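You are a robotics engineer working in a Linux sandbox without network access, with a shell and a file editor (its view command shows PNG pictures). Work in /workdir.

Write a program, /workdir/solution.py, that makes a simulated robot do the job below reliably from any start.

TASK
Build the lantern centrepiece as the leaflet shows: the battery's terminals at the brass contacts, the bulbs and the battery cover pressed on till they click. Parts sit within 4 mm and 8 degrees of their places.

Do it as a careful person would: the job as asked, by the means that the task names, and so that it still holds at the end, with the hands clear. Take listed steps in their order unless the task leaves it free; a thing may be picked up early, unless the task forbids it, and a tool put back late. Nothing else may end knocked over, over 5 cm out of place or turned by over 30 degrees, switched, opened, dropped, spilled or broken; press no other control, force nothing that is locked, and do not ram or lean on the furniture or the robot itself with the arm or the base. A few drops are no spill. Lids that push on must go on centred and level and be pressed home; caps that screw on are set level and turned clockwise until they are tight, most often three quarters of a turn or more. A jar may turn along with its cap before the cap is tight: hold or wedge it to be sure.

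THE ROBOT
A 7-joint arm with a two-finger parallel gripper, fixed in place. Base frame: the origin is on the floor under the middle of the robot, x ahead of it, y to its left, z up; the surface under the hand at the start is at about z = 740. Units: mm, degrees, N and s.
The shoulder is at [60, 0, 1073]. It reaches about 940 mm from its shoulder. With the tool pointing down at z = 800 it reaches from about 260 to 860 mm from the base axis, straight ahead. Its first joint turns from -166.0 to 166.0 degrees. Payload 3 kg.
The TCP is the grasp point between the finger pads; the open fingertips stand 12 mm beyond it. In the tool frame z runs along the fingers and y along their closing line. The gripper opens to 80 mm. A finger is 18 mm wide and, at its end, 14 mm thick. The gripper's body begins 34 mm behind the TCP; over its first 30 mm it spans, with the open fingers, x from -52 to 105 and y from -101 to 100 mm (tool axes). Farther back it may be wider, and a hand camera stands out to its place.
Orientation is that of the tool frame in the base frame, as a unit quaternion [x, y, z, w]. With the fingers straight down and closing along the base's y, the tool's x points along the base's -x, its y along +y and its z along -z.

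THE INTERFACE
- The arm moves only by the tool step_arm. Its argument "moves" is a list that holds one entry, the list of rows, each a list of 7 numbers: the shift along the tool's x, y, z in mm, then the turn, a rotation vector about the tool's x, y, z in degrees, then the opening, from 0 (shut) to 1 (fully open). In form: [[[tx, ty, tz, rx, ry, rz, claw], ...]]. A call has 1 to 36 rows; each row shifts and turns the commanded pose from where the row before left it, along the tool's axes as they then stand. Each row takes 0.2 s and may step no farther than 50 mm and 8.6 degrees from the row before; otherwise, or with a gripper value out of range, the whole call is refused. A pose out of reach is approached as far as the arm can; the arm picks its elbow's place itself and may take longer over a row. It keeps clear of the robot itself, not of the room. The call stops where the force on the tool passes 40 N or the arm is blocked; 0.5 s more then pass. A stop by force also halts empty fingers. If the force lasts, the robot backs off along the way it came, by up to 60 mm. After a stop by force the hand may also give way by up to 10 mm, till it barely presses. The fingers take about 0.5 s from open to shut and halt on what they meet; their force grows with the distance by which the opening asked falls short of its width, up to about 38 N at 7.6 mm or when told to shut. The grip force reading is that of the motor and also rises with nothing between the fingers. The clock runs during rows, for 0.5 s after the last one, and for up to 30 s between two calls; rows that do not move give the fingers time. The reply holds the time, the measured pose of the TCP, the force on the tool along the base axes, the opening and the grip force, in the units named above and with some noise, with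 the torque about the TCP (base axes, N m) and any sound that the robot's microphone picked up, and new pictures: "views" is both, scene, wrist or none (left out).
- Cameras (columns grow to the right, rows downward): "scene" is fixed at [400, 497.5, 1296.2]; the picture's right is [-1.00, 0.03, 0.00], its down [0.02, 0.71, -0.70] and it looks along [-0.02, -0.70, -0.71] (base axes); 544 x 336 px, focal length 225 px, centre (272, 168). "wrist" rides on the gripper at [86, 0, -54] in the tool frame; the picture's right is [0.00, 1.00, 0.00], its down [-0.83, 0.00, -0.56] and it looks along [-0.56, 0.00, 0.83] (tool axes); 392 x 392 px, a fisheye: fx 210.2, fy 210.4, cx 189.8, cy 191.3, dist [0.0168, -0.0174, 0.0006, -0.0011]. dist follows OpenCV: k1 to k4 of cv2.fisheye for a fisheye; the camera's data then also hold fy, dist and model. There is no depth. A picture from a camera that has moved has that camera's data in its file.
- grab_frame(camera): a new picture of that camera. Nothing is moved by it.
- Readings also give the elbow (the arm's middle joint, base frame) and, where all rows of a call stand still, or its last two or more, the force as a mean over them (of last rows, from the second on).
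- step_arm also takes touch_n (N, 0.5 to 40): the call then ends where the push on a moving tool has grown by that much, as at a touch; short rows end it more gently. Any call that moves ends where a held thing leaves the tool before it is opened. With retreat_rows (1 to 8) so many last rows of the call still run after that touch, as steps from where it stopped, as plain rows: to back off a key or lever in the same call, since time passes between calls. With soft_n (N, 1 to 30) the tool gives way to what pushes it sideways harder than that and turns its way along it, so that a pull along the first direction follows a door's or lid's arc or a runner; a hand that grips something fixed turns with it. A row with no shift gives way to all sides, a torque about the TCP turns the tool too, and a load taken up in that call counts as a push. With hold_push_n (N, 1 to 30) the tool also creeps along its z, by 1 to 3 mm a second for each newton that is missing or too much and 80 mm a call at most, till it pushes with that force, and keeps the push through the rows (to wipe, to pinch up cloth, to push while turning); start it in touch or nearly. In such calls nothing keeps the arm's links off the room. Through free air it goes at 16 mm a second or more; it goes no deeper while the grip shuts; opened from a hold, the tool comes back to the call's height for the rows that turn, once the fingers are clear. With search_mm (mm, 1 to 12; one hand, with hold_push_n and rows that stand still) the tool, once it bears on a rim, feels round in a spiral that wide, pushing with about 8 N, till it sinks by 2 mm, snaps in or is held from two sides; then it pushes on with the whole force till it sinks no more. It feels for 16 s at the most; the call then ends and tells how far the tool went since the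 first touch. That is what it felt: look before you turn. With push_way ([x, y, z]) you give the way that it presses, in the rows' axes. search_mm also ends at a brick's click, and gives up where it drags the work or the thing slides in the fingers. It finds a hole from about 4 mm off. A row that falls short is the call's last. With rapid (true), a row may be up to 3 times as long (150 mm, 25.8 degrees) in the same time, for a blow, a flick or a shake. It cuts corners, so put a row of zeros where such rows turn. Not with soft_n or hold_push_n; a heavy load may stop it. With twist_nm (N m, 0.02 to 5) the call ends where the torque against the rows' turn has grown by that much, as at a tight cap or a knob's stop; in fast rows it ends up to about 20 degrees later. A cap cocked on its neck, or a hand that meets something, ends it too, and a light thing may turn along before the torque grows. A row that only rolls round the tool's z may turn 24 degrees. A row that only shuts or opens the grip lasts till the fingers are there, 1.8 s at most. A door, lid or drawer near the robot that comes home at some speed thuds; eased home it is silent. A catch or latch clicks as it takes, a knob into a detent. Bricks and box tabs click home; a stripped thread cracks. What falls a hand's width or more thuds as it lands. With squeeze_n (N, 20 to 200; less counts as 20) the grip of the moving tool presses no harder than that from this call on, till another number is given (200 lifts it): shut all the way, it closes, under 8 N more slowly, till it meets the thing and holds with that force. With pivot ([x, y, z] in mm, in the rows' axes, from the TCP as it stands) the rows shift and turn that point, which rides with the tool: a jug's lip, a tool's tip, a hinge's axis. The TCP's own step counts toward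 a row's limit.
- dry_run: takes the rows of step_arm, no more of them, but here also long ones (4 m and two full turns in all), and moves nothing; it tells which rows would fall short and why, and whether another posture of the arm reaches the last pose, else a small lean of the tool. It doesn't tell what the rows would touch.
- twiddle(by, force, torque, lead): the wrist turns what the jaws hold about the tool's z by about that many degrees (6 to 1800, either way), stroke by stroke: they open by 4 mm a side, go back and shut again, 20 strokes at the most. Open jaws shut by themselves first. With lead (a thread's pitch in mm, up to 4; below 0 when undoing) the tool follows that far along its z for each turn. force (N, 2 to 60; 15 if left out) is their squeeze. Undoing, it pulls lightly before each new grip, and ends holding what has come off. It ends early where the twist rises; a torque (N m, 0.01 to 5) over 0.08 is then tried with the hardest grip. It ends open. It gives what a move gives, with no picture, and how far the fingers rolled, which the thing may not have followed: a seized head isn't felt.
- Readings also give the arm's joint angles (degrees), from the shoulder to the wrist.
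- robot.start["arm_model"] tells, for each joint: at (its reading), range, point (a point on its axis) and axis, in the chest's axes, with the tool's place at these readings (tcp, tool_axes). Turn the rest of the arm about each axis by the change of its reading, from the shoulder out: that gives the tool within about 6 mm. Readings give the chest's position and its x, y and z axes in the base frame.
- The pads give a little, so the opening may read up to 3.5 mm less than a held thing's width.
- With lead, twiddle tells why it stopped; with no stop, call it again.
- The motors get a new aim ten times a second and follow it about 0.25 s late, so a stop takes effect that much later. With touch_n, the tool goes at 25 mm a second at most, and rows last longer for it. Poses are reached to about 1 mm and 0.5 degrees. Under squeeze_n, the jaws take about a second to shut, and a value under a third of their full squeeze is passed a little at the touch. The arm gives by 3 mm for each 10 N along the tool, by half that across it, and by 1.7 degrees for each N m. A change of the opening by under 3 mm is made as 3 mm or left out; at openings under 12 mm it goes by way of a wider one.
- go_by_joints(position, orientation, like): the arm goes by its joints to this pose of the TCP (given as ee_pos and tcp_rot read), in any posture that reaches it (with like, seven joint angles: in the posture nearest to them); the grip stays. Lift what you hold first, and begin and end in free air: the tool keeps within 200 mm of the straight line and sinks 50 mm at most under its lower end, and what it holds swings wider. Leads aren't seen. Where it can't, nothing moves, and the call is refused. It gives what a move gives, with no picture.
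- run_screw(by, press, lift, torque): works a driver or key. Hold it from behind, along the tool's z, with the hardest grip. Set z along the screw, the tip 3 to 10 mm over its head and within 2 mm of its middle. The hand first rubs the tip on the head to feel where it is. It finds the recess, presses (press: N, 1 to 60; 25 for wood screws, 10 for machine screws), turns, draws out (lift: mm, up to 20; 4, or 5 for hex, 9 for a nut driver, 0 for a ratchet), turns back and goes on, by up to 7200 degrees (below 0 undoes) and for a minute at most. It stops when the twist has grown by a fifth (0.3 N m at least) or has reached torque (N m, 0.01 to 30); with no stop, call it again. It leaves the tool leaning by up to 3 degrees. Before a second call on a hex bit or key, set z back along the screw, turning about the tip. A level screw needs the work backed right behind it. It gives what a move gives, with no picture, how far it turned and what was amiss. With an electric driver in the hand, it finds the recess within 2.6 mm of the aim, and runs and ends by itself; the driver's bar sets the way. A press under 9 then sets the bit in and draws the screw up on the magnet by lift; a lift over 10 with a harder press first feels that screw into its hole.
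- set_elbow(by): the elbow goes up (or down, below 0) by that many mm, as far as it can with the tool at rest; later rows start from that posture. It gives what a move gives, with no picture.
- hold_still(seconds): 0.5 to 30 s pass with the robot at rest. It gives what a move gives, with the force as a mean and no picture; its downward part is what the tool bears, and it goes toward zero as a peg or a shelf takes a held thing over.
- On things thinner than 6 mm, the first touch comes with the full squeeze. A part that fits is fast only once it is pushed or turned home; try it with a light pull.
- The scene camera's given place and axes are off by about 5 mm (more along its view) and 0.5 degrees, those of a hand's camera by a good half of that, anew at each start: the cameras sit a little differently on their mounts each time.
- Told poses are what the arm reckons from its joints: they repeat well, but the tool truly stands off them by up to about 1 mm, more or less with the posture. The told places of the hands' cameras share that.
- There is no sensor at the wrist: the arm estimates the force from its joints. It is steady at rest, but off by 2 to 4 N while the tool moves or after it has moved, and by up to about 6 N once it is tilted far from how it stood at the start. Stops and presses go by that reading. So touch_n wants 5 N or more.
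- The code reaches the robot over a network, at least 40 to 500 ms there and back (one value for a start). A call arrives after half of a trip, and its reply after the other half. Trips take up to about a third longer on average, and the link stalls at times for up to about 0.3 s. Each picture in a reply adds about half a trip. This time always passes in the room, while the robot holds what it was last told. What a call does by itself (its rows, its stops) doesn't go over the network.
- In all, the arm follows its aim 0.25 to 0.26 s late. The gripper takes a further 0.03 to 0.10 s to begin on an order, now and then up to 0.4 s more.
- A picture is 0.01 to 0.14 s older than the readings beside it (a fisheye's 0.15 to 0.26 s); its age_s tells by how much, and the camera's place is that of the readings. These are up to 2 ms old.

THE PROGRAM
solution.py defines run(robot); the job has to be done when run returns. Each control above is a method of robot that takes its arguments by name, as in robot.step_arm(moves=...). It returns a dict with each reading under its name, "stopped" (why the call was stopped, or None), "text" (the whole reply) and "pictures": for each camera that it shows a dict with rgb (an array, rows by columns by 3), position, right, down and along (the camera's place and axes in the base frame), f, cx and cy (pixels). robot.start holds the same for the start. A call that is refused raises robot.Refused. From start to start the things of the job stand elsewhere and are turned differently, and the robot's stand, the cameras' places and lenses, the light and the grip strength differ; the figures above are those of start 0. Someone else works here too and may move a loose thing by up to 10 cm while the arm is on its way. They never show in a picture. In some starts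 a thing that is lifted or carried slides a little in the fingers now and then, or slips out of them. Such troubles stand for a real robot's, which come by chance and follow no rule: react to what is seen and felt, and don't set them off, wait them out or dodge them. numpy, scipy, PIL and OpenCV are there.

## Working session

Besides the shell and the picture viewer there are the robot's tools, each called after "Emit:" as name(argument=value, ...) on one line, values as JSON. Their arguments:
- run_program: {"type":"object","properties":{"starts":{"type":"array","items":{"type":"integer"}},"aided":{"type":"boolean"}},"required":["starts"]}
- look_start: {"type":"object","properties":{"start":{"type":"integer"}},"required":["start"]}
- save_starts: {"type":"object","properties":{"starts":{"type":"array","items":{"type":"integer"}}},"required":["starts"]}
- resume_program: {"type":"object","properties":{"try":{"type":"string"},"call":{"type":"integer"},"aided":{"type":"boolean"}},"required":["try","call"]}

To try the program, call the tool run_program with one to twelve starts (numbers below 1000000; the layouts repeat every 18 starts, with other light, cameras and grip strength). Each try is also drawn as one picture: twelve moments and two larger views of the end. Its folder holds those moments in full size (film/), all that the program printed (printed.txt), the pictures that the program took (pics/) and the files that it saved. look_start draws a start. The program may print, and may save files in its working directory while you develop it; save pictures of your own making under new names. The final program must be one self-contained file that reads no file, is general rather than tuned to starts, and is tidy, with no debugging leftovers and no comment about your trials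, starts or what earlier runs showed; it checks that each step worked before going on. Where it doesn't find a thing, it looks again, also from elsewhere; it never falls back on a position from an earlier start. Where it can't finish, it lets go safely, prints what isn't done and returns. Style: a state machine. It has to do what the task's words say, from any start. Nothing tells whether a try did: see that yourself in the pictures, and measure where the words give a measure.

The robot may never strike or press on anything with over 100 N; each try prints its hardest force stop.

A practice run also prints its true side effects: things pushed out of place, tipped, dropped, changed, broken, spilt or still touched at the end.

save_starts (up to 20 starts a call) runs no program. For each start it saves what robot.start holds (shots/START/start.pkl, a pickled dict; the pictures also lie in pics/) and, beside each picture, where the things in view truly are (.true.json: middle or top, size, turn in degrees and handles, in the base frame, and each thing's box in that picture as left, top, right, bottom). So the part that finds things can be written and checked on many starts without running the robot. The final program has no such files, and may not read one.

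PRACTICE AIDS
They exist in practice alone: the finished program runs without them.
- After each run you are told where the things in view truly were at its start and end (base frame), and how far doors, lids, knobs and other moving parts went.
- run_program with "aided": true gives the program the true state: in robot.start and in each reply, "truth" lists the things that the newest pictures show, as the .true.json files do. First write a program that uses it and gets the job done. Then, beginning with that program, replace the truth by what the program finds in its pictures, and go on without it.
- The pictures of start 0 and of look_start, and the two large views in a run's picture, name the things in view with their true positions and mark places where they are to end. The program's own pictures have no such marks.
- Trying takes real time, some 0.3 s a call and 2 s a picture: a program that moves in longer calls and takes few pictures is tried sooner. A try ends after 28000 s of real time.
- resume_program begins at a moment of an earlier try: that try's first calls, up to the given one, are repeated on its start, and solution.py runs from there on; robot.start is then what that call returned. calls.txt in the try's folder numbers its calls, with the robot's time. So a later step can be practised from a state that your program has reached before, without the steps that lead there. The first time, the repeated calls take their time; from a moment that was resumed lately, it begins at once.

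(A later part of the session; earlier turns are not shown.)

```bash
cd /workdir && cat src/b_view.py
```

```text
# ---------------------------------------------------------------- pictures

@dataclass
class Optics:
    """How the hand camera sits on the tool, and its focal length as a share of the told one."""
    mount: np.ndarray
    zoom: float = 1.0


class View:
    """One picture of the hand camera, with the poses of the tool and of what it held."""

    def __init__(self, picture, gap, optics, held=None):
        self.image = np.asarray(picture["rgb"], np.float32)
        self.told_focal = np.array([picture["f"], picture["fy"]])
        self.middle = np.array([picture["cx"], picture["cy"]])
        self.dist = picture["dist"]
        told = shift(*picture["position"])
        axes = np.array([picture["right"], picture["down"], picture["along"]]).T
        told[:3, :3] = Rotation.from_matrix(axes).as_matrix()
        self.tool = told @ inv(MOUNT)
        self.gap, self.optics = gap, optics
        self.held = held and Thing(held.kind, self.tool @ held.pose)

    @property
    def focal(self):
        return self.optics.zoom * self.told_focal

    @property
    def mount(self):
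        return self.optics.mount

    @property
    def camera(self):
        return self.tool @ self.mount

    def pixels(self, points):
        """Where points, given in the camera's frame, fall in the picture."""
        radial = np.maximum(norm(points[..., :2], axis=-1), 1e-9)
        theta = np.arctan2(radial, points[..., 2])
        bent = theta * np.polyval([*self.dist[::-1], 1], np.minimum(theta, 1.3) ** 2)
        return self.middle + self.focal * points[..., :2] * (bent / radial)[..., None]

    def rays(self, pixels):
        """The directions, in the camera's frame, that these pixels look along."""
        flat = (np.asarray(pixels, float) - self.middle) / self.focal
        theta = bent = norm(flat, axis=-1, keepdims=True)
        for _ in range(3):
            theta = bent / np.polyval([*self.dist[::-1], 1], theta ** 2)
        return np.concatenate([unit(flat) * np.sin(theta), np.cos(theta)], axis=-1)

    def on_level(self, pixels, z):
        """Where the rays of these pixels meet the level z."""
        eye, rays = self.camera[:3, 3], self.rays(pixels) @ self.camera[:3, :3].T
        return eye + rays * (z - eye[2]) / np.minimum(rays[..., 2:], -0.02)

    def shows(self, points, hand_hides=True):
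        """Which points of the camera's frame are in the picture and clear of the hand."""
        pixels = self.pixels(points)
        shown = ((pixels > 4) & (pixels < np.array(self.image.shape[1::-1]) - 5)).all(1)
        shown &= norm(pixels - self.middle, axis=1) < 1.02 * self.focal[0]
        if hand_hides:
            beyond = apply(self.mount, 1000 * unit(points))
            for piece in hand_shape(round(self.gap)):
                shown &= ~piece.hides(self.mount[:3, 3], beyond, 1.0)
        return shown

    def edge_offsets(self, pixels, normals, contrast, reach):
        """How far along its normal the nearest clear edge lies from each pixel, and its strength."""
        steps = np.arange(-reach - 1.5, reach + 1.51, 0.25)
        sideways = normals[:, ::-1] * [1, -1]
        profile = 0
        for side in (-0.8, 0, 0.8):
            at = ((pixels + side * sideways)[:, None] + normals[:, None] * steps[:, None]).astype(np.float32)
            profile = profile + cv2.remap(self.image, at[..., 0], at[..., 1], cv2.INTER_CUBIC) / 3
        slope, steps = (profile[:, :-6] - profile[:, 6:]) / 1.5, steps[3:-3]
        strength = np.where(contrast.any(1)[:, None], (slope * contrast[:, None]).sum(2), norm(slope, axis=2) / 1.7)
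        before, here, after = strength[:, :-2], strength[:, 1:-1], strength[:, 2:]
        peaks = np.where((here >= before) & (here > after), here, 0)
        best = (peaks * np.exp(-(steps[1:-1] / reach) ** 2)).argmax(1)
        before, here, after, peak = (a[np.arange(len(best)), best] for a in (before, here, after, peaks))
        fine = 0.5 * (before - after) / np.minimum(before - 2 * here + after, -1e-6)
        return steps[best + 1] + 0.25 * np.clip(fine, -1, 1), peak


# Weights of red, green and blue by which a colour stands out; other colours take any edge.
CONTRAST = {"wood": (0.8, 0, -0.8), "hole": (-0.5, -0.4, -0.1), "black": (-0.33, -0.33, -0.33),
            "red": (0.7, -0.4, -0.3), "yellow": (0.4, 0.4, -0.8), "paper": (0.5, 0.3, 0.2)}
# Pixels; far more than one edge point's scatter, since neighbours err alike.
EDGE_NOISE = 1.8
# Pixels within which the rounds of a fit look for edges, from a good guess and from a poor one.
NEAR_REACHES, FAR_REACHES = (4, 2.5, 1.5), (12, 8, 5, 3, 2, 1.5)


class Sighting:
    """A shape in one view; placing(x) is its pose in the camera's frame for the unknowns x."""

    def __init__(self, view, shape, placing, others=(), hand_hides=True):
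        self.view, self.shape, self.placing = view, shape, placing
        self.others, self.hand_hides = others, hand_hides

    def pixels(self, x, points):
        return self.view.pixels(apply(self.placing(x), points))

    def measure(self, x, reach):
        pose = self.placing(x)
        eye = inv(pose)[:3, 3]
        found = []
        for piece in (piece for piece in self.shape if piece.colour):
            points, tangents, crease = piece.outline(eye)
            keep = np.ones(len(points), bool)
            for other in self.shape:
                if other is not piece:
                    keep &= ~other.hides(eye, points)
            contrast = np.outer(~crease, CONTRAST.get(piece.colour, (0, 0, 0)))
            found.append(np.hstack([points, tangents, contrast])[keep])
        found = np.vstack(found)
        seen = apply(pose, found[:, :3])
        keep = self.view.shows(seen, self.hand_hides)
        keep &= ~hidden(self.view.camera[:3, 3], apply(self.view.camera, seen), self.others)
        self.points, tangents, contrast = np.hsplit(found[keep], 3)
        self.found = self.normals = np.zeros((0, 2))
        self.strength = np.zeros(0)
        if keep.any():
            pixels = self.pixels(x, self.points)
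            along = unit(self.pixels(x, self.points + 0.1 * tangents) - pixels)
            self.normals = along[:, ::-1] * [1, -1]
            offsets, self.strength = self.view.edge_offsets(pixels, self.normals, contrast, reach)
            self.found = pixels + self.normals * offsets[:, None]
        self.clear = self.strength > 2.0

    def errors(self, x):
        return ((self.pixels(x, self.points) - self.found) * self.normals).sum(1)[self.clear]


class ZoomedSighting(Sighting):
    """A sighting whose last unknown is the error of the focal length, in per cent."""

    def pixels(self, x, points):
        return self.view.middle + (1 + x[-1] / 100) * (super().pixels(x, points) - self.view.middle)


def support(sightings, x):
    """The share of the shapes' visible edges that the pictures show in their places."""
    agreement = 0.0
    for sighting in sightings:
        sighting.measure(x, 3)
        agreement += np.exp(-sighting.errors(x) ** 2) @ np.minimum(sighting.strength[sighting.clear] / 6, 1)
    return agreement / max(sum(len(sighting.points) for sighting in sightings), 20)


def hidden(eye, points, things, margin=1.5):
    """Which points are covered by any of the things, as seen from the eye; the foot's holes are open."""
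    covered = np.zeros(len(points), bool)
    for thing in things:
        back = inv(thing.pose)
        local_eye, local = apply(back, eye), apply(back, points)
        rays = unit(local - local_eye)
        behind = np.zeros(len(points), bool)
        for piece in thing.shape:
            close = norm(np.cross(rays, piece.centre - local_eye), axis=1) < piece.radius + margin
            if close.any() and piece.colour != "hole":
                behind[close] |= piece.hides(local_eye, local[close], margin)
            elif close.any() and thing.kind == "foot":
                behind[close] &= ~piece.hides(local_eye, local[close], 0)
        covered |= behind
    return covered


def fit(sightings, spread, reaches):
    """The unknowns that lay the shapes on the pictures' edges; `spread` is how far they may be from zero."""
    spread = np.maximum(spread, 1e-4)
    x = np.zeros(len(spread))

    def errors(at):
        return np.concatenate([[]] + [sighting.errors(at) for sighting in sightings])

    for reach in reaches:
        for sighting in sightings:
            sighting.measure(x, reach)
        error = errors(x)
        slopes = np.stack([errors(x + step) - error for step in 0.01 * np.eye(len(x))], 1) / 0.01
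        step = np.zeros(len(x))
        for scale in reach * np.array([0.8, 0.5, 0.3, 0.25, 0.25]):
            weighted = slopes.T / (1 + ((error + slopes @ step) / scale) ** 2) / EDGE_NOISE ** 2
            step = -np.linalg.solve(weighted @ slopes + np.diag(spread ** -2), weighted @ error + x / spread ** 2)
        x = x + step
    return x


def locate(thing, views, spread, others=(), reaches=NEAR_REACHES, pivot=None, riders=()):
    """The thing's pose refined in these views, and its support in each. Riders move along with it."""
    pivot = thing.centre if pivot is None else pivot
    group = [thing, *riders]

    def sighting(view, member):
        back = inv(view.camera)
        covers = [other for other in {*others, *group, view.held} if other and other is not member]
        return Sighting(view, member.shape, lambda x: back @ nudged(member.pose, x, pivot), covers)

    rows = [[sighting(view, member) for member in group] for view in views]
    x = fit(sum(rows, []), spread, reaches)
    return nudged(thing.pose, x, pivot), np.array([support(row, x) for row in rows])


def edges_in_sight(thing, view, others):
    sighting = Sighting(view, thing.shape, lambda x: inv(view.camera) @ thing.pose, others)
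    sighting.measure(None, 1)
    return len(sighting.points)


def dark_opening(pose, view):
    """How much of a lantern's nearer opening is darker than the paper around it; middling if it does not show."""
    elevation = unit(inv(pose)[:3, 3] - MIDDLE[LANTERNS[0]])[2]
    rings = [apply(pose, lathe((radius, 47 * (elevation > 0)))) for radius in (6, 11.5)]
    shown = view.shows(rings[0]) & view.shows(rings[1])
    if abs(elevation) < 0.4 or shown.sum() < 8:
        return 0.3
    bore, paper = (view.image[..., 0].T[tuple(view.pixels(ring[shown]).round().astype(int).T)] for ring in rings)
    return np.clip(3 * (1 - bore / (paper + 1)), 0, 1).mean()


def locate_in_hand(held, view, spread=(0.7, 0.3, 0.8, 0.3, 0.5, 0.3), reaches=(3, 2, 1.5)):
    """Like locate, for one view of a thing whose pose is given in the tool's frame."""
    back = inv(view.mount)
    sightings = [Sighting(view, held.shape, lambda x: back @ nudged(held.pose, x, np.zeros(3)))]
    x = fit(sightings, spread, reaches)
    pose, share = nudged(held.pose, x, np.zeros(3)), support(sightings, x)
    return pose, (share + dark_opening(back @ pose, view)) / 2 if held.kind in LANTERNS else share


def sagged_in_hand(held, view, share):
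    """A lower pose between the pads, or a stem's leaning one, with clearly more support than `share`; or None."""
    downhill = unit(view.tool[2, :3] * [-1, 0, -1])
    drops = range(2, 23 if held.kind in LANTERNS else 15, 2) if angle(downhill, -view.mount[:3, 3]) > 25 else ()
    lower = [Thing(held.kind, shift(*by * downhill) @ held.pose) for by in drops]
    found = [locate_in_hand(guess, view) for guess in lower]
    if held.kind in HEAD_TOP and share < 0.55:
        found += [locate_in_hand(guess, view, (2, 0.5, 2, 4, 6, 4), FAR_REACHES) for guess in [held, *lower]]
    pose, better = max(found, key=lambda entry: entry[1], default=(None, 0))
    return pose if better > max(share + 0.12, 0.45) else None


def calibrate(foot, views):
    """The camera's mount and zoom and the foot's pose, from the fingertips and the foot seen from all sides."""
    def of_foot(view):
        return ZoomedSighting(view, foot.shape, lambda x: inv(view.tool @ nudged(MOUNT, x)) @ nudged(foot.pose, x[6:]))

    feet = [of_foot(view) for view in views]
    tips = [ZoomedSighting(view, fingertips(round(view.gap)), lambda x: inv(nudged(MOUNT, x)), hand_hides=False)
            for view in views]
    x = fit(feet + tips, (8, 8, 8, 0.8, 0.8, 0.8, 12, 12, 5, 0, 0, 8, 2), (12, 8, 5, 3, 2, 1.5, 1.5))
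    return nudged(MOUNT, x), 1 + x[-1] / 100, nudged(foot.pose, x[6:]), support(feet, x)
```

```bash
cd /workdir && cat src/g_job.py
```

```text
# ---------------------------------------------------------------- the job

class State(Enum):
    SURVEY = auto()
    CALIBRATE = auto()
    CHOOSE = auto()
    SEARCH = auto()
    TRACK_DOWN = auto()
    NUDGE = auto()
    APPROACH = auto()
    GRASP = auto()
    CARRY = auto()
    INSERT = auto()
    CHECK = auto()
    PRESS = auto()
    PUT_ASIDE = auto()
    RECOVER = auto()
    INSPECT = auto()
    GIVE_UP = auto()
    DONE = auto()


class Builder:
    """The state machine; each state is a method that returns the next state."""

    def __init__(self, robot):
        self.arm, self.kinematics, self.bench = Arm(robot), Kinematics(robot.start), Bench()
        self.planner = Planner(self.kinematics, self.bench)
        self.optics, self.views = Optics(MOUNT), []
        self.slot = self.plan = self.shove = self.stance = None
        self.as_grasped, self.held_width = None, 0.0
        self.suspect_spot, self.doubted = None, set()
        self.surveys = self.searches = self.troubles = 0

    def run(self):
        state = State.SURVEY
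        while state is not State.DONE:
            try:
                state = getattr(self, state.name.lower())()
            except (Trouble, self.arm.robot.Refused) as trouble:
                print(f"{state.name.lower()}: {trouble}")
                self.troubles += 1
                if state is State.GIVE_UP:
                    break
                state = State.RECOVER if self.troubles < 25 else State.GIVE_UP
        undone = [f"{slot.kind} not fitted" if not slot.part else f"no click from a {slot.kind}"
                  for slot in self.bench.slots if not slot.part or slot.needs_click and not slot.clicked]
        print("Not done: " + ", ".join(undone) if undone else "The centrepiece is built.")

    # ---- moving

    def check_hold(self):
        held = self.bench.held
        if held and self.arm.gap < self.held_width - max(4, 0.15 * self.held_width):
            self.bench.held = None
            raise Trouble(f"the {held.kind} is no longer between the fingers")

    def feel(self, goal, pace, **options):
        """A straight move that may end at a touch; tells whether it went all the way."""
        free = self.arm.slide(goal, pace, **options)
        self.check_hold()
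        return free

    def slide(self, goal, pace=25, **options):
        """A straight move through free air."""
        for _ in range(2):
            if not self.feel(goal, pace, **options):
                raise Trouble(f"the hand was stopped: {self.arm.stopped}")
            if norm(goal[:3, 3] - self.arm.pose[:3, 3]) < 4:
                return
        raise Trouble("the hand fell short of its aim")

    def rise(self, by, pace=25):
        self.slide(shift(z=by) @ self.arm.pose, pace)

    def travel(self, stance, above=0.0):
        """Takes the hand over everything to a point above the stance."""
        goal = replace(stance, tool=shift(z=above) @ stance.tool)
        first, swing, last = self.planner.space().route(
            self.arm.pose, self.arm.joints, goal, self.arm.gap, self.bench.held)
        if norm(first[:3, 3] - self.arm.pose[:3, 3]) > 5:
            self.slide(first, 35)
        stops = np.linspace(swing[0], swing[-1], int(abs(swing[-1] - swing[0])[:6].max() // 40) + 2)
        for start, end in zip(stops, stops[1:]):
            tools = self.kinematics.forward(np.linspace(start, end, 5)[1:])[0]
            if not self.arm.swing(tools[-1], end):
                for tool in tools:
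                    self.slide(tool)
            self.check_hold()
            if self.arm.stopped:
                raise Trouble(f"the arm was stopped: {self.arm.stopped}")
        if norm(last[:3, 3] - goal.tool[:3, 3]) > 1:
            self.slide(goal.tool, 30)

    def push(self, limit):
        """Pushes straight down until there is a click or the force is reached, then takes the load off."""
        clicks = self.arm.clicks
        for _ in range(16):
            if self.arm.clicks > clicks or self.arm.force[2] > limit:
                break
            self.arm.sink(1.2)
            if self.arm.stopped:
                break
        for _ in range(4):
            if self.arm.force[2] > 5:
                self.arm.sink(-0.28 * (self.arm.force[2] - 2))
        self.check_hold()

    def let_go(self):
        self.bench.held = None
        self.arm.jaws(self.plan.grip.opening)

    def set_down(self, tool):
        """Lowers the held part toward this pose of the tool till it touches, lets go and rises."""
        self.slide(shift(z=18) @ tool)
        self.feel(shift(z=-3) @ tool, 1, touch_n=6)
        self.let_go()
        self.rise(40, 10)
        self.rise(GATE - 40)

    # ---- looking

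    def look(self):
        picture = self.arm.picture()
        self.check_hold()
        return View(picture, self.arm.gap, self.optics, self.bench.held)

    def views_from(self, tools):
        views = []
        for stance in filter(None, self.planner.space().stances(tools, 61, (), rise=0) if tools else ()):
            self.travel(stance)
            views.append(self.look())
        return views

    def lookout(self, bearing, radius, height, tilt):
        return self.kinematics.around_shoulder(bearing, radius, self.bench.table + height) @ hand(0, tilt)

    def views_around(self, spot):
        """Pictures of a spot and its surroundings from three places, other ones for each search."""
        bearing, radius = self.kinematics.polar(spot)
        radius = np.clip(radius - 20 - 50 * (self.searches % 2), 360, 690)
        aside = np.degrees((85 + 35 * (self.searches % 3)) / radius)
        return self.views_from([self.lookout(bearing + side * aside, radius + out, 235, 10 if radius < 600 else 0)
                                for side, out in ((-1, 0), (0, -45), (1, 0))])

    def sweep(self):
        """Pictures of the whole table: an inner ring, then an outer one wherever the table reaches that far."""
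        offset, nearer = (0, 0.5, -0.3)[self.surveys % 3], 35 * (self.surveys % 2)
        self.surveys += 1
        views = self.views_from([self.lookout(25 * (k + offset), 470 - nearer, 260, 10) for k in range(-3, 4)])
        if self.bench.white is None:
            self.bench.white = table_colour(views)
        inner = [self.bench.overview(view) for view in views]
        bearings = [bearing for bearing in 15 * (np.arange(6, -7, -1) + offset) if any(
            overview.shows_table_at(self.kinematics.around_shoulder(bearing, radius, 0)[:3, 3])
            for overview in inner for radius in (620, 690))]
        return views + self.views_from([self.lookout(bearing, 690 - nearer, 290, 0) for bearing in bearings])

    def doubt(self, thing):
        print(f"the {thing.kind} is not where it was seen")
        self.suspect_spot = thing.centre
        self.doubted.add(thing)
        return State.SEARCH

    def moved_neighbour(self, overview, spot):
        """A loose thing near the spot that the picture should show but does not, or None."""
        for thing in self.bench.loose:
            near = thing not in self.doubted and norm(thing.centre - spot) < 220
            if near and overview.sees(thing, self.bench.things(thing)):
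                if self.bench.found_again(thing, overview) is None:
                    return thing
        return None

    def settle(self, part, pose):
        """Takes over a newly measured place on the table; a standing round part keeps its old turn."""
        if part.kind not in ANGULAR and part.pose[2, 2] > 0.8:
            pose = shift(*(pose - part.pose)[:3, 3]) @ part.pose
        part.pose = slid(part.pose, pose)

    def measure_hold(self, view):
        """Finds how the held part sits in the fingers; tells whether it has slid there."""
        expected = Thing(self.bench.held.kind, self.as_grasped)
        pose, share = locate_in_hand(expected, view)
        lower = sagged_in_hand(expected, view, share)
        if lower is not None:
            self.as_grasped = pose = lower
        self.bench.held, view.held = Thing(expected.kind, pose), Thing(expected.kind, view.tool @ pose)
        has_slid = norm(difference(expected.pose, self.as_grasped)) > 2.5
        if has_slid:
            print(f"the {expected.kind} has slid in the fingers")
        return has_slid

    # ---- states

    def survey(self):
        """Looks over the table for the leaflet and the foot."""
        bench = self.bench
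        if self.surveys > 2:
            return State.GIVE_UP
        self.arm.jaws(80)
        self.views = self.sweep()
        overviews = [bench.overview(view) for view in self.views]
        bench.leaflet = bench.leaflet or find_leaflet(overviews)
        bench.foot = next(iter(find_things(overviews, bench.things(bench.foot), ["foot"])), None)
        return State.CALIBRATE if bench.foot else State.SURVEY

    def calibrate(self):
        """Looks at the foot from all sides to learn how the camera sits, then maps the parts."""
        bench = self.bench
        bearing, _ = self.kinematics.polar(bench.foot.centre)
        views = self.views_from([
            shift(*bench.foot.centre[:2], bench.table + height) @ turn(z=bearing + yaw) @ shift(out) @ hand(0, tilt)
            for yaw, tilt, out, height in ((-90, 20, 10, 170), (0, 0, 50, 180), (80, 20, 10, 170), (170, 0, 50, 180))])
        if len(views) < 2:
            return State.SURVEY
        mount, zoom, pose, share = calibrate(bench.foot, views)
        if share < 0.5:
            return State.SURVEY
        self.optics.mount, self.optics.zoom = mount, zoom * self.optics.zoom
        bench.foot.pose, bench.table = pose, pose[2, 3]
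        bench.take_stock(views + self.views)
        if bench.unaccounted():
            bench.take_stock(self.views + self.sweep())
        bench.ground = ConvexHull(cloud(bench.things())[:, :2])
        return State.CHOOSE

    def choose(self):
        """Takes up the next step of the leaflet."""
        if not self.bench.next_slot():
            return State.INSPECT
        self.slot = self.bench.next_slot()
        parts = [thing for thing in self.bench.loose if thing.kind == self.slot.kind]
        self.slot.tries += 1
        if self.slot.tries > 14:
            return State.GIVE_UP
        self.plan = self.planner.plan(self.slot, parts) if parts else None
        if self.plan:
            return State.APPROACH
        self.shove = best(map(self.planner.shove, parts))
        return State.NUDGE if self.shove else State.SEARCH

    def search(self):
        """Looks again: around the spot where something has changed, and over the whole table if need be."""
        bench = self.bench
        self.searches += 1
        if self.searches > 30:
            return State.GIVE_UP
        self.views = []
        if self.suspect_spot is not None:
            self.views, self.suspect_spot = self.views_around(self.suspect_spot), None
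            bench.take_stock(self.views)
        if not self.views or bench.missing_parts():
            self.views += self.sweep()
            bench.take_stock(self.views)
        stem = self.slot.stem
        stem_gone = stem and stem.part in self.doubted and bench.standing_proud(stem, self.views) is None
        if stem_gone:
            print(f"the {stem.kind} is out of its hole")
            bench.vacate(stem)
        if bench.held:
            return State.PUT_ASIDE if stem_gone or self.plan.aside else State.CARRY
        return State.TRACK_DOWN if bench.missing_parts() else State.CHOOSE

    def track_down(self):
        """Looks closely for a part that has fallen into its place, or on, into or against the foot."""
        bench = self.bench
        slot = self.slot = bench.next_slot()
        may_stay = not slot.adopted and (slot.clicked or slot.kind != "cover")
        if may_stay and slot.kind in bench.missing_parts():
            close = [bench.overview(view) for view in self.views_around(bench.seat(slot)[:3, 3])]
            if len(close) > 1 and bench.lies_in(slot, close):
                print(f"the {slot.kind} lies in its place")
                slot.part, slot.adopted, slot.presses = Thing(slot.kind, bench.seat(slot)), True, 0
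                return State.CHECK
        overviews = [bench.overview(view) for view in self.views]
        for kind in bench.missing_parts():
            for spot in islice(stray_spots(kind, overviews, bench.things()), 3):
                close = [bench.overview(view) for view in self.views_around(spot)]
                stray = find_stray(kind, spot, close, bench.things(), bench.foot)
                if stray:
                    bench.loose.append(stray)
                    break
        return State.CHOOSE

    def nudge(self):
        """Pushes a part that cannot be gripped where it lies, with the closed fingertips."""
        part, way, self.stance = self.shove.part, self.shove.way, self.shove.stance
        print(f"nudging the {part.kind} free")
        self.arm.jaws(60)
        self.travel(self.stance, GATE)
        moved = self.moved_neighbour(self.bench.overview(self.look()), part.centre)
        if moved:
            return self.doubt(moved)
        self.bench.loose.remove(part)
        self.planner.shunned.append(self.stance.tool)
        self.arm.jaws(0)
        self.slide(shift(z=55) @ self.stance.tool)
        if self.feel(self.stance.tool, 4, touch_n=7):
            self.feel(shift(*way) @ self.stance.tool, 4, touch_n=8)
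            self.slide(shift(*-5 * unit(way)) @ self.arm.pose)
        self.rise(GATE, 15)
        self.arm.jaws(60)
        self.suspect_spot = part.centre + way / 2
        return State.SEARCH

    def approach(self):
        """Goes over the part and makes sure that it and its neighbours are still where they were."""
        bench, part, grip = self.bench, self.plan.part, self.plan.grip
        self.stance = self.plan.stance
        if self.arm.gap < 60:
            self.arm.jaws(70)
        self.travel(self.stance, GATE)
        high = bench.overview(self.look())
        pose = bench.found_again(part, high, 0.25 if part in self.doubted else 0.45)
        moved = part if pose is None else self.moved_neighbour(high, part.centre)
        if not moved:
            self.settle(part, pose)
            self.arm.opening = grip.opening / 80
            self.slide(shift(z=38) @ grip.on(part))
            pose, shares = locate(part, [high.view, self.look()], (2, 2, 0.5, 0, 0, 4), bench.things(part))
            if shares[1] > max(0.2, 0.45 * shares[0]):
                self.settle(part, pose)
                return State.GRASP
            self.rise(GATE - 38)
        if moved in (None, part):
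            self.planner.shunned.append(self.stance.tool)
        return self.doubt(moved or part)

    def grasp(self):
        """Closes the fingers on the part and lifts it."""
        part, grip = self.plan.part, self.plan.grip
        goal = grip.on(part)
        self.bench.loose.remove(part)
        self.slide(goal @ shift(z=-16) if grip.snug else shift(z=4) @ goal, 5, touch_n=9)
        if not self.feel(goal, 2, touch_n=9):
            self.arm.sink(-1)
        self.arm.jaws(0, squeeze_n=20)
        if part.kind not in LANTERNS:
            self.arm.jaws(0, squeeze_n=200)
        give = 5.5 if part.kind in LANTERNS else 3.5
        if not -give < self.arm.gap - grip.width < (16 if self.plan.rough else 3.5):
            raise Trouble(f"the fingers did not close on the {part.kind}")
        along = (inv(self.arm.pose) @ goal)[:3, 3]
        self.as_grasped = shift(along[0], 0, along[2]) @ inv(grip.pose)
        self.held_width = min(self.arm.gap, grip.width + 1)
        self.bench.held = Thing(part.kind, self.as_grasped)
        self.slot.clicked = self.slot.adopted = False
        self.doubted.clear()
        self.rise(15, 8)
        self.rise(GATE - 15)
        self.measure_hold(self.look())
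        if self.arm.gap < self.held_width - 0.7 and part.kind not in LANTERNS and not self.plan.rough:
            print(f"the {part.kind} is working loose")
            self.set_down(goal)
            self.suspect_spot = part.centre
            return State.SEARCH
        return State.PUT_ASIDE if self.plan.aside else State.CARRY

    def carry(self):
        """Brings the part over its slot and looks whether anything has moved meanwhile."""
        bench = self.bench
        self.stance = self.planner.fitting_stance(self.slot, bench.held, self.held_width)
        if not self.stance:
            return State.PUT_ASIDE
        self.travel(self.stance, self.slot.entry + 45)
        self.views = [self.look()]
        if self.measure_hold(self.views[0]):
            return State.CARRY
        if not bench.follow_foot(self.views) and bench.foot not in self.doubted:
            return self.doubt(bench.foot)
        moved = self.moved_neighbour(bench.overview(self.views[0]), self.stance.tool[:3, 3])
        return self.doubt(moved) if moved else State.INSERT

    def aim(self):
        """The tool's pose, near the chosen stance, in which the held part sits in its slot."""
        target, held = self.bench.target(self.slot, self.views), self.bench.held
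        if target is None:
            stem = self.slot.stem.part
            if stem not in self.doubted:
                self.doubted.add(stem)
                raise Trouble(f"the {stem.kind} is not seen in its hole")
            target = self.bench.seat(self.slot)
        spin = heading((inv(target) @ self.stance.tool @ held.pose)[:3, 0])
        return target @ turn(z=spin if self.slot.round else 180 * round(spin / 180)) @ inv(held.pose)

    def insert(self):
        """Lowers the part into its slot, feeling around if it meets a rim, and presses it till it clicks."""
        slot = self.slot
        if self.slid_over(self.aim()):
            self.rise(33)
            return State.CARRY
        if not self.bench.follow_foot(self.views[-1:]) and self.bench.foot not in self.doubted:
            self.rise(33)
            return self.doubt(self.bench.foot)
        goal = self.aim()
        stop = self.planner.release_height(goal)
        sideways = turn(z=heading(goal[:3, 1]))[:2, :2]
        for offset in [(0, 0), (0, 1.5), (0, -1.5), (1.3, 0), (-1.3, 0), (0, 3), (0, -3),
                       *product((1.5, -1.5), (1.8, -1.8))]:
            tool = shift(*sideways @ offset) @ goal
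            if self.try_to_seat(tool, stop):
                self.let_go()
                slot.part = Thing(slot.kind, self.bench.seat(slot))
                self.rise(40, 10)
                return State.CHECK
            if self.slid_over(tool):
                self.rise(33)
                return State.CARRY
        print(f"the {slot.kind} does not go in")
        self.planner.shunned.append(self.stance.tool)
        self.rise(33)
        return State.PUT_ASIDE

    def slid_over(self, goal):
        """Holds the part just over its slot and looks; tells whether it has slid in the fingers."""
        self.slide(shift(z=self.slot.entry + 12) @ goal, 12)
        self.views.append(self.look())
        return self.measure_hold(self.views[-1])

    def try_to_seat(self, goal, stop):
        """Goes straight down toward the goal, to `stop` mm over it at most; tells whether the part is in."""
        slot, clicks = self.slot, self.arm.clicks
        for height in (5, 2.5, 1.5):
            self.feel(shift(z=slot.entry + height) @ goal, 4)
        for _ in range(2):
            self.feel(shift(z=stop or -4) @ goal, 1.5, touch_n=12 if slot.kind in HEAD_TOP else 7)
            short = self.arm.pose[2, 3] - goal[2, 3] - stop
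            if slot.needs_click or not 2.5 < short < slot.entry - stop - 3:
                break
        if slot.needs_click and short < 5 and self.arm.clicks == clicks:
            self.push(28)
        slot.clicked, slot.presses = self.arm.clicks > clicks, 0
        if slot.kind == "cover":
            return slot.clicked
        return short < max(0.4 * (slot.entry - stop), 5 * slot.needs_click)

    def check(self):
        """Looks whether the part sits right down in its slot."""
        bench, slot = self.bench, self.slot
        view = self.look()
        self.rise(45)
        bench.follow_foot([view])
        proud = bench.standing_proud(slot, [view])
        if proud is None:
            proud = bench.standing_proud(slot, self.views_around(bench.seat(slot)[:3, 3]))
        if proud is None:
            part, slot.part = slot.part, None
            return self.doubt(part)
        if (not slot.clicked if slot.needs_click else proud > 3.5) and slot.presses < 3:
            return State.PRESS
        print(f"{slot.kind} fitted")
        return State.CHOOSE

    def press(self):
        """Presses the part home with the closed fingertips."""
        slot, clicks = self.slot, self.arm.clicks
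        print(f"pressing the {slot.kind} home")
        slot.presses += 1
        self.stance = self.planner.pressing_stance(slot)
        if not self.stance:
            return State.CHOOSE
        self.arm.jaws(0)
        self.travel(self.stance, 60)
        self.slide(shift(z=14) @ self.stance.tool)
        self.feel(shift(z=-4) @ self.stance.tool, 1.5, touch_n=7)
        if self.arm.clicks == clicks:
            self.push(24 + 4 * slot.presses if slot.needs_click else 10)
        slot.clicked |= self.arm.clicks > clicks
        self.rise(30, 10)
        self.arm.jaws(60)
        return State.CHECK

    def put_aside(self):
        """Sets the held part down on a free spot, from where it can be taken better."""
        bench, tilt = self.bench, self.plan.grip.set_down
        self.plan.aside = True
        if tilt is None:
            self.stance = self.planner.parking_stance(self.slot, self.held_width)
        else:
            self.stance = self.planner.tipping_stance(tilt, self.held_width)
        if not self.stance:
            return State.GIVE_UP
        self.travel(self.stance, GATE - 25)
        view = self.look()
        if self.measure_hold(view):
            return State.PUT_ASIDE
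        moved = self.moved_neighbour(bench.overview(view), self.stance.tool[:3, 3])
        if moved:
            return self.doubt(moved)
        part = Thing(bench.held.kind, self.stance.tool @ bench.held.pose)
        self.set_down(self.stance.tool)
        print(f"{part.kind} put aside")
        if self.plan.rough:
            self.suspect_spot = part.centre
            return State.SEARCH
        bench.loose.append(part)
        return State.CHOOSE

    def get_clear(self):
        if not self.bench.held:
            self.arm.jaws(max(self.arm.gap, self.plan.grip.opening if self.plan else 80))
        self.arm.slide(shift(z=max(self.bench.table + 190 - self.arm.pose[2, 3], 20)) @ self.arm.pose, 15)

    def recover(self):
        """Gets the hand clear after a mishap, so as to look at what has changed."""
        self.suspect_spot = self.arm.pose[:3, 3]
        if self.stance:
            self.planner.shunned.append(self.stance.tool)
        self.get_clear()
        return State.SEARCH if self.slot else State.SURVEY

    def inspect(self):
        """A last look at the lanterns and the cover, with the hand clear."""
        bench = self.bench
        self.arm.jaws(80)
        views = self.views_around(bench.foot.centre)
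        bench.follow_foot(views)
        for slot in bench.slots:
            if slot.kind in LANTERNS + ("cover",) and slot.tries < 4:
                in_sight = [view for view in views if edges_in_sight(slot.part, view, bench.things(slot.part)) > 25]
                if in_sight and bench.standing_proud(slot, in_sight) is None:
                    part, slot.part = slot.part, None
                    return self.doubt(part)
        return State.DONE

    def give_up(self):
        """Sets down whatever is still held and takes the hand away."""
        if self.bench.held:
            try:
                self.put_aside()
            except Trouble as trouble:
                print(f"give_up: {trouble}")
        if self.bench.held:
            self.arm.slide(shift(z=self.bench.table - self.arm.pose[2, 3]) @ self.arm.pose, 4, touch_n=6)
            self.let_go()
        self.get_clear()
        return State.DONE


def run(robot):
    Builder(robot).run()
```

```bash
cd /workdir && cat t75.py t77.py t79.py; cat build.sh; cat tail.py; cat e2.py
```

```text
from t55 import *
R=Run('038_start236',(465,115,176)).cal(); print(difference(MOUNT,R.optics.mount))
B=Bench(); B.foot=R.foot; B.table=R.table; fill(B,range(5)); K='medium stem'
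v=R.view(316,46); tilt=angle(v.tool[:3,2],-UP)*np.sign(v.tool[2,0]); print('tilt',tilt, v.tool[:3,3])
h=Thing(K,inv(shift(z=70)@hand(0,round(tilt)))); ims=[]; h0=h
for n in [n for n in R.nums if 320<n<430]:
    v=R.view(n,26.5,h)
    if n>=330: B.follow_foot([v])
    Fi=inv(B.foot.pose)
    p,s=locate_in_hand(h0,v); low=sagged_in_hand(h0,v,s)
    C=[locate_in_hand(Thing(K,turn(y=a)@h0.pose),v,(1,.3,1,.5,2,.5),(4,2.5,1.5)) for a in range(-40,41,4)]; p2,s2=max(C,key=lambda e:e[1])
    print(n,'nom %.2f'%s,difference(h0.pose,p).round(1)[[0,1,2,4]],'sag',None if low is None else difference(h0.pose,low).round(1)[[0,1,2,4]],'| best %.2f'%s2,difference(h0.pose,p2).round(1)[[0,1,2,3,4]],'tip',(Fi@v.tool@p)[:3,3].round(1),(Fi@v.tool@p2)[:3,3].round(1))
    if n in(324,333,340,362,398,424): ims+=[show(Thing(K,v.tool@p),v,size=330),show(Thing(K,v.tool@p2),v,size=330)]
sheet(ims,4)
from lv import *
H=pickle.load(open('v/sh.pkl','rb')); part=int(sys.argv[1]); out=[]
for i,(run,v,h,tr,p) in enumerate(H):
    if i%2!=part: continue
    v.image=v.image.astype(np.float32)
    p0,s0=locate_in_hand(h,v); t=time.process_time()
    C={a:locate_in_hand(Thing(h.kind,turn(y=a)@h.pose),v,(1,.3,1,.5,2,.5),(4,2.5,1.5)) for a in range(-12,13,3)}
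    C2={a:locate_in_hand(Thing(h.kind,turn(y=a)@h.pose),v) for a in np.arange(-12,12.1,1.5)}
    out.append((i,run,v.idx,h,v.tool,tr,p,(p0,s0),C,C2))
pickle.dump(out,open('v/so%d.pkl'%part,'wb'))
from lv import *
O=sorted(pickle.load(open('v/so0.pkl','rb'))+pickle.load(open('v/so1.pkl','rb')),key=lambda e:e[0]); G=[]
for i,run,idx,h,tool,tr,p,(p0,s0),C,C2 in O:
    rel=round(heading([-h.pose[2,2],h.pose[0,2]])); pose,s=max(C.values(),key=lambda e:e[1]); G.append(s-s0)
    if s-s0>.085 or tr['tilt']>1 and abs(angle((tool@p0)[:3,2],UP)-tr['tilt'])>1.5:
        e=[norm(Thing(h.kind,tool@q).centre-tr['centre']) for q in(p0,pose)]
        print(run,idx,h.kind[:3],'rel',rel,'%.2f %.2f'%(s0,s),difference(h.pose,pose).round(1)[[0,1,2,4]],'tilt nom %.1f got %.1f true %d'%(angle((tool@p0)[:3,2],UP),angle((tool@pose)[:3,2],UP),tr['tilt']),'err %.1f %.1f'%tuple(e),'z',round(p[2]))
print(np.percentile(G,(50,90,95,98)))
#!/bin/sh
cd /workdir; cat src/[a-y]_*.py > prog.py; cp prog.py solution.py; for f in "$@"; do cat $f >> solution.py; done


# ======== development logging ========
import pickle as _pk, time as _tm, traceback as _tb, builtins as _bi
_LOG=[]; _TXT=[]; _T=[0.0]; _N=[0]; _B=[None]
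def _say(*a): _TXT.append('%6.1f '%_T[0]+' '.join(str(x) for x in a))
def _f(v,n=1): return '['+' '.join('%.*f'%(n,x) for x in np.ravel(v))+']'
def print(*a):
    _say('>>',*a)
    if not str(a[0]).endswith('fitted') or 'Not done' in str(a[0]): _bi.print('%d'%_T[0],*a)
_read=Arm.read
def _r(self,reply):
    _read(self,reply); _T[0]=reply['time_s']; _N[0]+=1
    h=[l for l in reply.get('text','').splitlines() if l.startswith('heard') or 'reach' in l]
    if self.stopped or h: _say('   !',self.stopped,h,_f(self.pose[:3,3]),'F',_f(self.force),'gap',self.gap)
    _LOG.append(('arm',_T[0],self.pose.copy(),self.force.copy(),self.gap,self.joints.copy(),self.stopped))
Arm.read=_r
_TR=[None]
def _pic(self):
    self.read(self.robot.hold_still(seconds=0.5)); r=self.robot.grab_frame(camera="wrist"); _TR[0]=r.get('truth')
    return r["pictures"]["wrist"]
Arm.picture=_pic
_vi=View.__init__; _V=[]
def _v(self,*a,**k):
    _vi(self,*a,**k); self.idx=len(_V); _V.append(self); self.t=_T[0]; self.truth=_TR[0]
View.__init__=_v
_loc=locate
def locate(thing,views,spread,others=(),*a,**k):
    pose,s=_loc(thing,views,spread,others,*a,**k)
    import sys; who=sys._getframe(1).f_code.co_name
    if who not in('trust','borne_out') and not (who=='found_again' and s[0]>.5 and sys._getframe(2).f_code.co_name!='approach'):
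        _say('   loc',who,thing.kind,[v.idx for v in views],_f(difference(thing.pose,pose),2),'sup',_f(s,2))
        _LOG.append(('loc',_T[0],who,thing.kind,thing.pose.copy(),pose,[v.idx for v in views],s,[(o.kind,o.pose.copy()) for o in others]))
    return pose,s
_lih=locate_in_hand
def locate_in_hand(held,view,*a,**k):
    pose,s=_lih(held,view,*a,**k); views=[view]
    import sys
    if sys._getframe(1).f_code.co_name!='measure_hold': return pose,s
    _say('   hold',held.kind,[v.idx for v in views],_f(difference(held.pose,pose),2),'sup %.2f'%s,'gap',views[-1].gap)
    _LOG.append(('hold',_T[0],held.kind,held.pose.copy(),pose,[v.idx for v in views],s))
    return pose,s
_sih=sagged_in_hand
def sagged_in_hand(held,view,share):
    pose=_sih(held,view,share)
    if pose is not None: _say('   sag',held.kind,view.idx,_f(difference(held.pose,pose),1),'sup %.2f'%_lih(Thing(held.kind,pose),view)[1])
    return pose
def _wrap(name):
    f=getattr(Builder,name)
    def g(self):
        _say(name.upper(),'call',_N[0],self.slot.kind if self.slot else ''); c=_tm.process_time(); r=f(self)
        if name=='choose' and r is State.APPROACH:
            p=self.plan; _say('   plan',p.part.kind,_f(p.part.centre,0),'cost %.0f'%p.cost,'tilt %.0f'%(angle(p.stance.tool[:3,2],-UP)*np.sign(p.stance.tool[2,0])),'aside' if p.aside else '')
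        if name in('calibrate','search','track_down'):
            _say('   map',' '.join('%s%s'%(t.kind,_f(t.centre,0)) for t in self.bench.things()),'missing',dict(self.bench.unaccounted()))
        _LOG.append(('state',_T[0],name,[(t.kind,t.pose.copy()) for t in self.bench.things()],self.bench.held and (self.bench.held.kind,self.bench.held.pose.copy())))
        if _tm.process_time()-c>3: _say('   cpu %.0f'%(_tm.process_time()-c))
        return r
    setattr(Builder,name,g)
for _s in State:
    if _s is not State.DONE: _wrap(_s.name.lower())
def run(robot):
    b=Builder(robot)
    try: b.run()
    except Exception:
        _say(_tb.format_exc()); _bi.print(_tb.format_exc()[-700:])
    finally:
        open('log.txt','w').write('\n'.join(_TXT)+'\n')
        _pk.dump(dict(log=_LOG,mount=b.optics.mount,zoom=b.optics.zoom,table=b.bench.table,white=b.bench.white,views=[dict(v.__dict__,optics=None,image=v.image.astype(np.uint8),held=v.held and (v.held.kind,v.held.pose)) for v in _V]),open('log.pkl','wb'))

_fs=find_stray
def find_stray(kind,spot,O,known,foot):
    x=_fs(kind,spot,O,known,foot)
    tr=[(t['centre'],t['tilt']) for t in (O[0].view.truth or [] if O else []) if norm(np.array(t['centre'])-spot)<40]
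    _say('   stray',kind,_f(spot,0),[o.view.idx for o in O],x and (_f(x.centre),'tilt %.0f'%angle(x.pose[:3,2],UP),'score %.2f'%borne_out(x,O,known,(1,)*6)[1]),'truth',tr)
    return x
from ed import sub
import glob
def where(s): return [f[4:] for f in sorted(glob.glob('src/*.py')) if s in open(f).read()][0]
def rep(a,b): sub(where(a),a,b)
```

```bash
cd /workdir && cat t76.py; echo ----; cat t78.py; echo ----; cat t73.py; echo ----; cat t74.py; echo ----; cat t55.py; echo ---; cat lv.py; ls runs | tail -70 | tr '\n' ' '
```

```text
"""collects the logged in-hand views of stems, with the truth"""
from lv import *
H=[]
for f in sorted(glob.glob('runs/0[23]*/log.pkl')):
    run=f.split('/')[1]
    if int(run[:3])<24: continue
    try: D=load(run)
    except Exception as e: print(run,e); continue
    L=[e for e in D['log'] if e[0]=='hold']
    for i,e in enumerate(L):
        if 'stem' not in e[2]: continue
        v=D['V'][e[5][-1]]; c=Thing(e[2],v.tool@e[4]).centre
        tr=[t for t in v.truth or [] if t['name']==e[2] and norm(np.array(t['centre'])-c)<25]
        v.image=v.image.astype(np.uint8); p=apply(inv(D_foot:=[x for x in D['log'] if x[0]=='state' and x[1]>=e[1]][0][3][0][1]),(v.tool@e[4])[:3,3])
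        H.append((run,v,Thing(e[2],e[3]),tr[0] if tr else None,p))
print(len(H),sum(h[3] is not None for h in H)); print([h[3] for h in H if h[3]][:2]); pickle.dump(H,open('v/sh.pkl','wb'))
----
from lv import *
O=sorted(pickle.load(open('v/so0.pkl','rb'))+pickle.load(open('v/so1.pkl','rb')),key=lambda e:e[0])
rows=[]
for i,run,idx,h,tool,tr,p,(p0,s0),C,C2 in O:
    rel=round(heading([-h.pose[2,2],h.pose[0,2]])); r=[]
    for pose,s in((p0,s0),max(C.values(),key=lambda e:e[1]),max(C2.values(),key=lambda e:e[1])):
        W=tool@pose; r+=[s,difference(h.pose,pose)[4],angle(W[:3,2],UP)-tr['tilt'],norm((Thing(h.kind,W).centre-tr['centre'])[:2]),norm((W-tool@p0)[:2,3])]
    rows.append([i,rel,tr['tilt']]+r)
A=np.array(rows); np.save('v/sa.npy',A)
for lo,hi in((-180,-45),(-45,-25),(-25,-5),(-5,5),(5,18),(18,180)):
    B=A[(A[:,1]>lo)&(A[:,1]<=hi)&(A[:,3]>.3)]
    print('rel',lo,hi,len(B))
    for k,n in enumerate(('nominal','soft','grid')):
        X=B[:,3+5*k:8+5*k]
        if len(B): print('   %-8s sup %.2f lean med %.1f |90| %.1f |98| %.1f  tilterr 90 %.1f max %.1f  centre err med %.1f 90 %.1f tipmove 90 %.1f'%(n,np.median(X[:,0]),np.median(X[:,1]),*np.percentile(abs(X[:,1]),(90,98)),np.percentile(abs(X[:,2]),90),abs(X[:,2]).max(),*np.percentile(X[:,3],(50,90)),np.percentile(X[:,4],90)))
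----
from t55 import *
R=Run('036_start225',(467,41,-115)).cal(); print(difference(MOUNT,R.optics.mount))
B=Bench(); B.foot=R.foot; B.table=R.table; fill(B,range(7)); sl=B.slots[7]; st=sl.stem.part
tool=hand(0,-53); tool=shift(z=1.8+tip_depth(tool))@tool; L=pickle.load(open('runs/037_start225/log.pkl','rb')); h=Thing('bulb',[e for e in L['log'] if e[0]=='hold' and e[2]=='bulb'][0][3]); print(difference(MOUNT,L['mount']),L['zoom'],h.pose.round(2))
Fi=inv(B.foot.pose); ims=[]
for n in [n for n in R.nums if 360<n<500]:
    v=R.view(n,15,h); p,s=locate_in_hand(h,v); p2,s2=locate_in_hand(h,v,(2,1,2,3,8,3),(5,3,2,1.5))
    w=Fi@v.tool@p; w2=Fi@v.tool@p2
    if abs(w[0,3]+140)>20: print(n,'hold',difference(h.pose,p).round(1),'%.2f'%s,'free',difference(h.pose,p2).round(1),'%.2f'%s2); continue
    q,sh=locate(st,[v],(2,2,.5,.5,.5,0),B.things(st),pivot=st.pose[:3,3]); top=apply(Fi@q,[0,0,50])
    print(n,'hold',difference(h.pose,p).round(1),'%.2f'%s,'free',difference(h.pose,p2).round(1),'%.2f'%s2,'base',w[:3,3].round(1),w2[:3,3].round(1),'pin',top.round(1),sh.round(2),'y',(Fi@v.tool)[:2,1].round(2))
    if n in(372,394,484): ims+=[show(Thing('bulb',v.tool@p),v),show(Thing(st.kind,q),v,B.things(st))]
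sheet(ims,4)
----
from t55 import *
ims=[]
for s,foot,kind in ((225,(467,41,-115),'cover'),(226,(613,98,-91),'cover'),(227,(517,85,-95),'cover'),(229,(480,195,105),'cover'),(228,(591,67,-88),'battery')):
    R=Run('036_start%d'%s,foot).cal(); b,B=builder(R,s)
    c=[t for t in B.loose if t.kind==kind]
    if not c: print(s,'not mapped'); continue
    c=c[0]; k=len(R.first); shown=0
    for n in R.nums[k:k+16]:
        o=R.over(n,70)
        if not o.sees(c,B.things(c)) or norm(o.view.tool[:3,3]-c.centre)>240: continue
        p,sh=locate(c,[o.view],(3,3,.7,0,0,8),B.things(c),(6,4,2.5,1.5)); lk=o.likeness(Thing(kind,p),o.shown)
        print('  ',s,n,'tool',(o.view.tool[:3,3]-c.centre).round(),'share %.2f like %.2f'%(sh[0],lk),difference(c.pose,p).round(1)[[0,1,5]], 'FAIL' if sh[0]*lk<.08 or sh[0]<.45 else '')
        if (sh[0]*lk<.08 or sh[0]<.45) and not shown: shown=1; im=o.view.image.astype(np.uint8).copy(); cv2.putText(im,'%d %d'%(s,n),(4,16),0,.55,(255,0,255),2); ims.append(im)
sheet(ims,4)
----
from off import *
class Rb: pass
def builder(R,s):
    r=Rb(); r.start=pickle.load(open(f'shots/{s%18}/start.pkl','rb')); b=Builder(r); B=b.bench; B.foot,B.table,B.white=R.foot,R.table,R.white; b.optics=R.optics
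    O=[B.overview(v) for v in R.first[:-4]]; B.leaflet=find_leaflet(O); B.take_stock(R.first); return b,B
def fill(B,ks):
    for k in ks: B.slots[k].part=Thing(B.slots[k].kind,B.seat(B.slots[k]))
if __name__=='__main__':
    R=Run('030_start208',(613,98,-91)).cal(); b,B=builder(R,208)
    B.loose=[t for t in B.loose if t.kind not in('battery','cover','short stem','medium stem')]; fill(B,range(5))
    print([(t.kind,t.centre.round()) for t in B.things()]); print(B.missing_parts())
    V=[R.view(n,46) for n in (287,290,293)]; B.take_stock(V); print(B.missing_parts())
    st=[t for t in B.loose if t.kind=='medium stem']; print([(t.centre,t.pose[:3,2]) for t in st])
    if not st:
        V+=[R.view(n,46) for n in R.nums if 293<n<=337]; B.take_stock(V); print(B.missing_parts())
        st=[t for t in B.loose if t.kind=='medium stem']; print([(t.centre,t.pose[:3,2]) for t in st])
    if st:
        W=b.planner.ways_to_take(st[0]); print(len(W),[(round(p.cost),) for p in W]); print(b.planner.plan(B.slots[5],st))
    pickle.dump((b.bench,),open('v/s208.pkl','wb'))
---
"""python3 lv.py RUN view-indices... : draws the logged fits in those views"""
from dev import *
def load(run):
    D=pickle.load(open(glob.glob('runs/%s*'%run)[0]+'/log.pkl','rb')); V=[]; O=D['optics']=Optics(D['mount'],D.get('zoom',1.))
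    for d in D['views']:
        v=View.__new__(View); d.pop('mount',0); d.setdefault('told_focal',d.pop('focal',None)); v.__dict__.update(d); v.optics=O; v.image=v.image.astype(np.float32); v.held=v.held and Thing(*v.held); V.append(v)
    D['V']=V; return D
def fits(D,i):
    v=D['V'][i]
    for e in D['log']:
        if e[0]=='loc' and e[6][-1]==i: yield e[2],Thing(e[3],e[5]),[Thing(*o) for o in e[8]]+([v.held] if v.held else [])
        if e[0]=='hold' and e[5][-1]==i: yield 'hold',Thing(e[2],v.tool@e[4]),[]
def picture(D,i,size=500,box=None,only=None):
    v=D['V'][i]; b=inv(v.camera); S=[]
    for who,t,oth in fits(D,i):
        if only and only not in t.kind: continue
        s=Sighting(v,t.shape,lambda x,t=t:b@t.pose,oth); s.measure(None,1.5); S.append(s)
    if not S: im=cv2.resize(v.image,(size,size)).astype(np.uint8)
    else: im=draw(v,S,size=size,box=box)
    cv2.putText(im,str(i),(4,16),0,.55,(255,255,0),2); return im
if __name__=='__main__':
    D=load(sys.argv[1]); A=sys.argv[2:]; ims=[]
    for a in A:
        a=a.split(':'); ims.append(picture(D,int(a[0]),500 if len(A)<=6 else 380,box=None if len(a)>1 else (196,196,196),only=a[1] if len(a)>1 else None))
    sheet(ims,3 if len(A)<=6 else 4)
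027_start111 027_start112 027_start113 027_start114 027_start115 027_start116 027_start117 027_start118 028_start119 028_start120 028_start121 028_start122 028_start123 028_start124 029_start121 029_start122 030_start200 030_start201 030_start202 030_start203 030_start204 030_start205 030_start206 030_start207 030_start208 030_start209 030_start210 030_start211 031_start204 031_start208 032_start208 033_start204 034_start212 034_start213 034_start214 034_start215 034_start216 034_start217 034_start218 034_start219 034_start220 034_start221 034_start222 034_start223 035_start223 036_start224 036_start225 036_start226 036_start227 036_start228 036_start229 036_start230 036_start231 036_start232 036_start233 036_start234 036_start235 037_start225 038_start236 038_start237 038_start238 038_start239 038_start240 038_start241 038_start242 038_start243 038_start244 038_start245 038_start246 038_start247 
```

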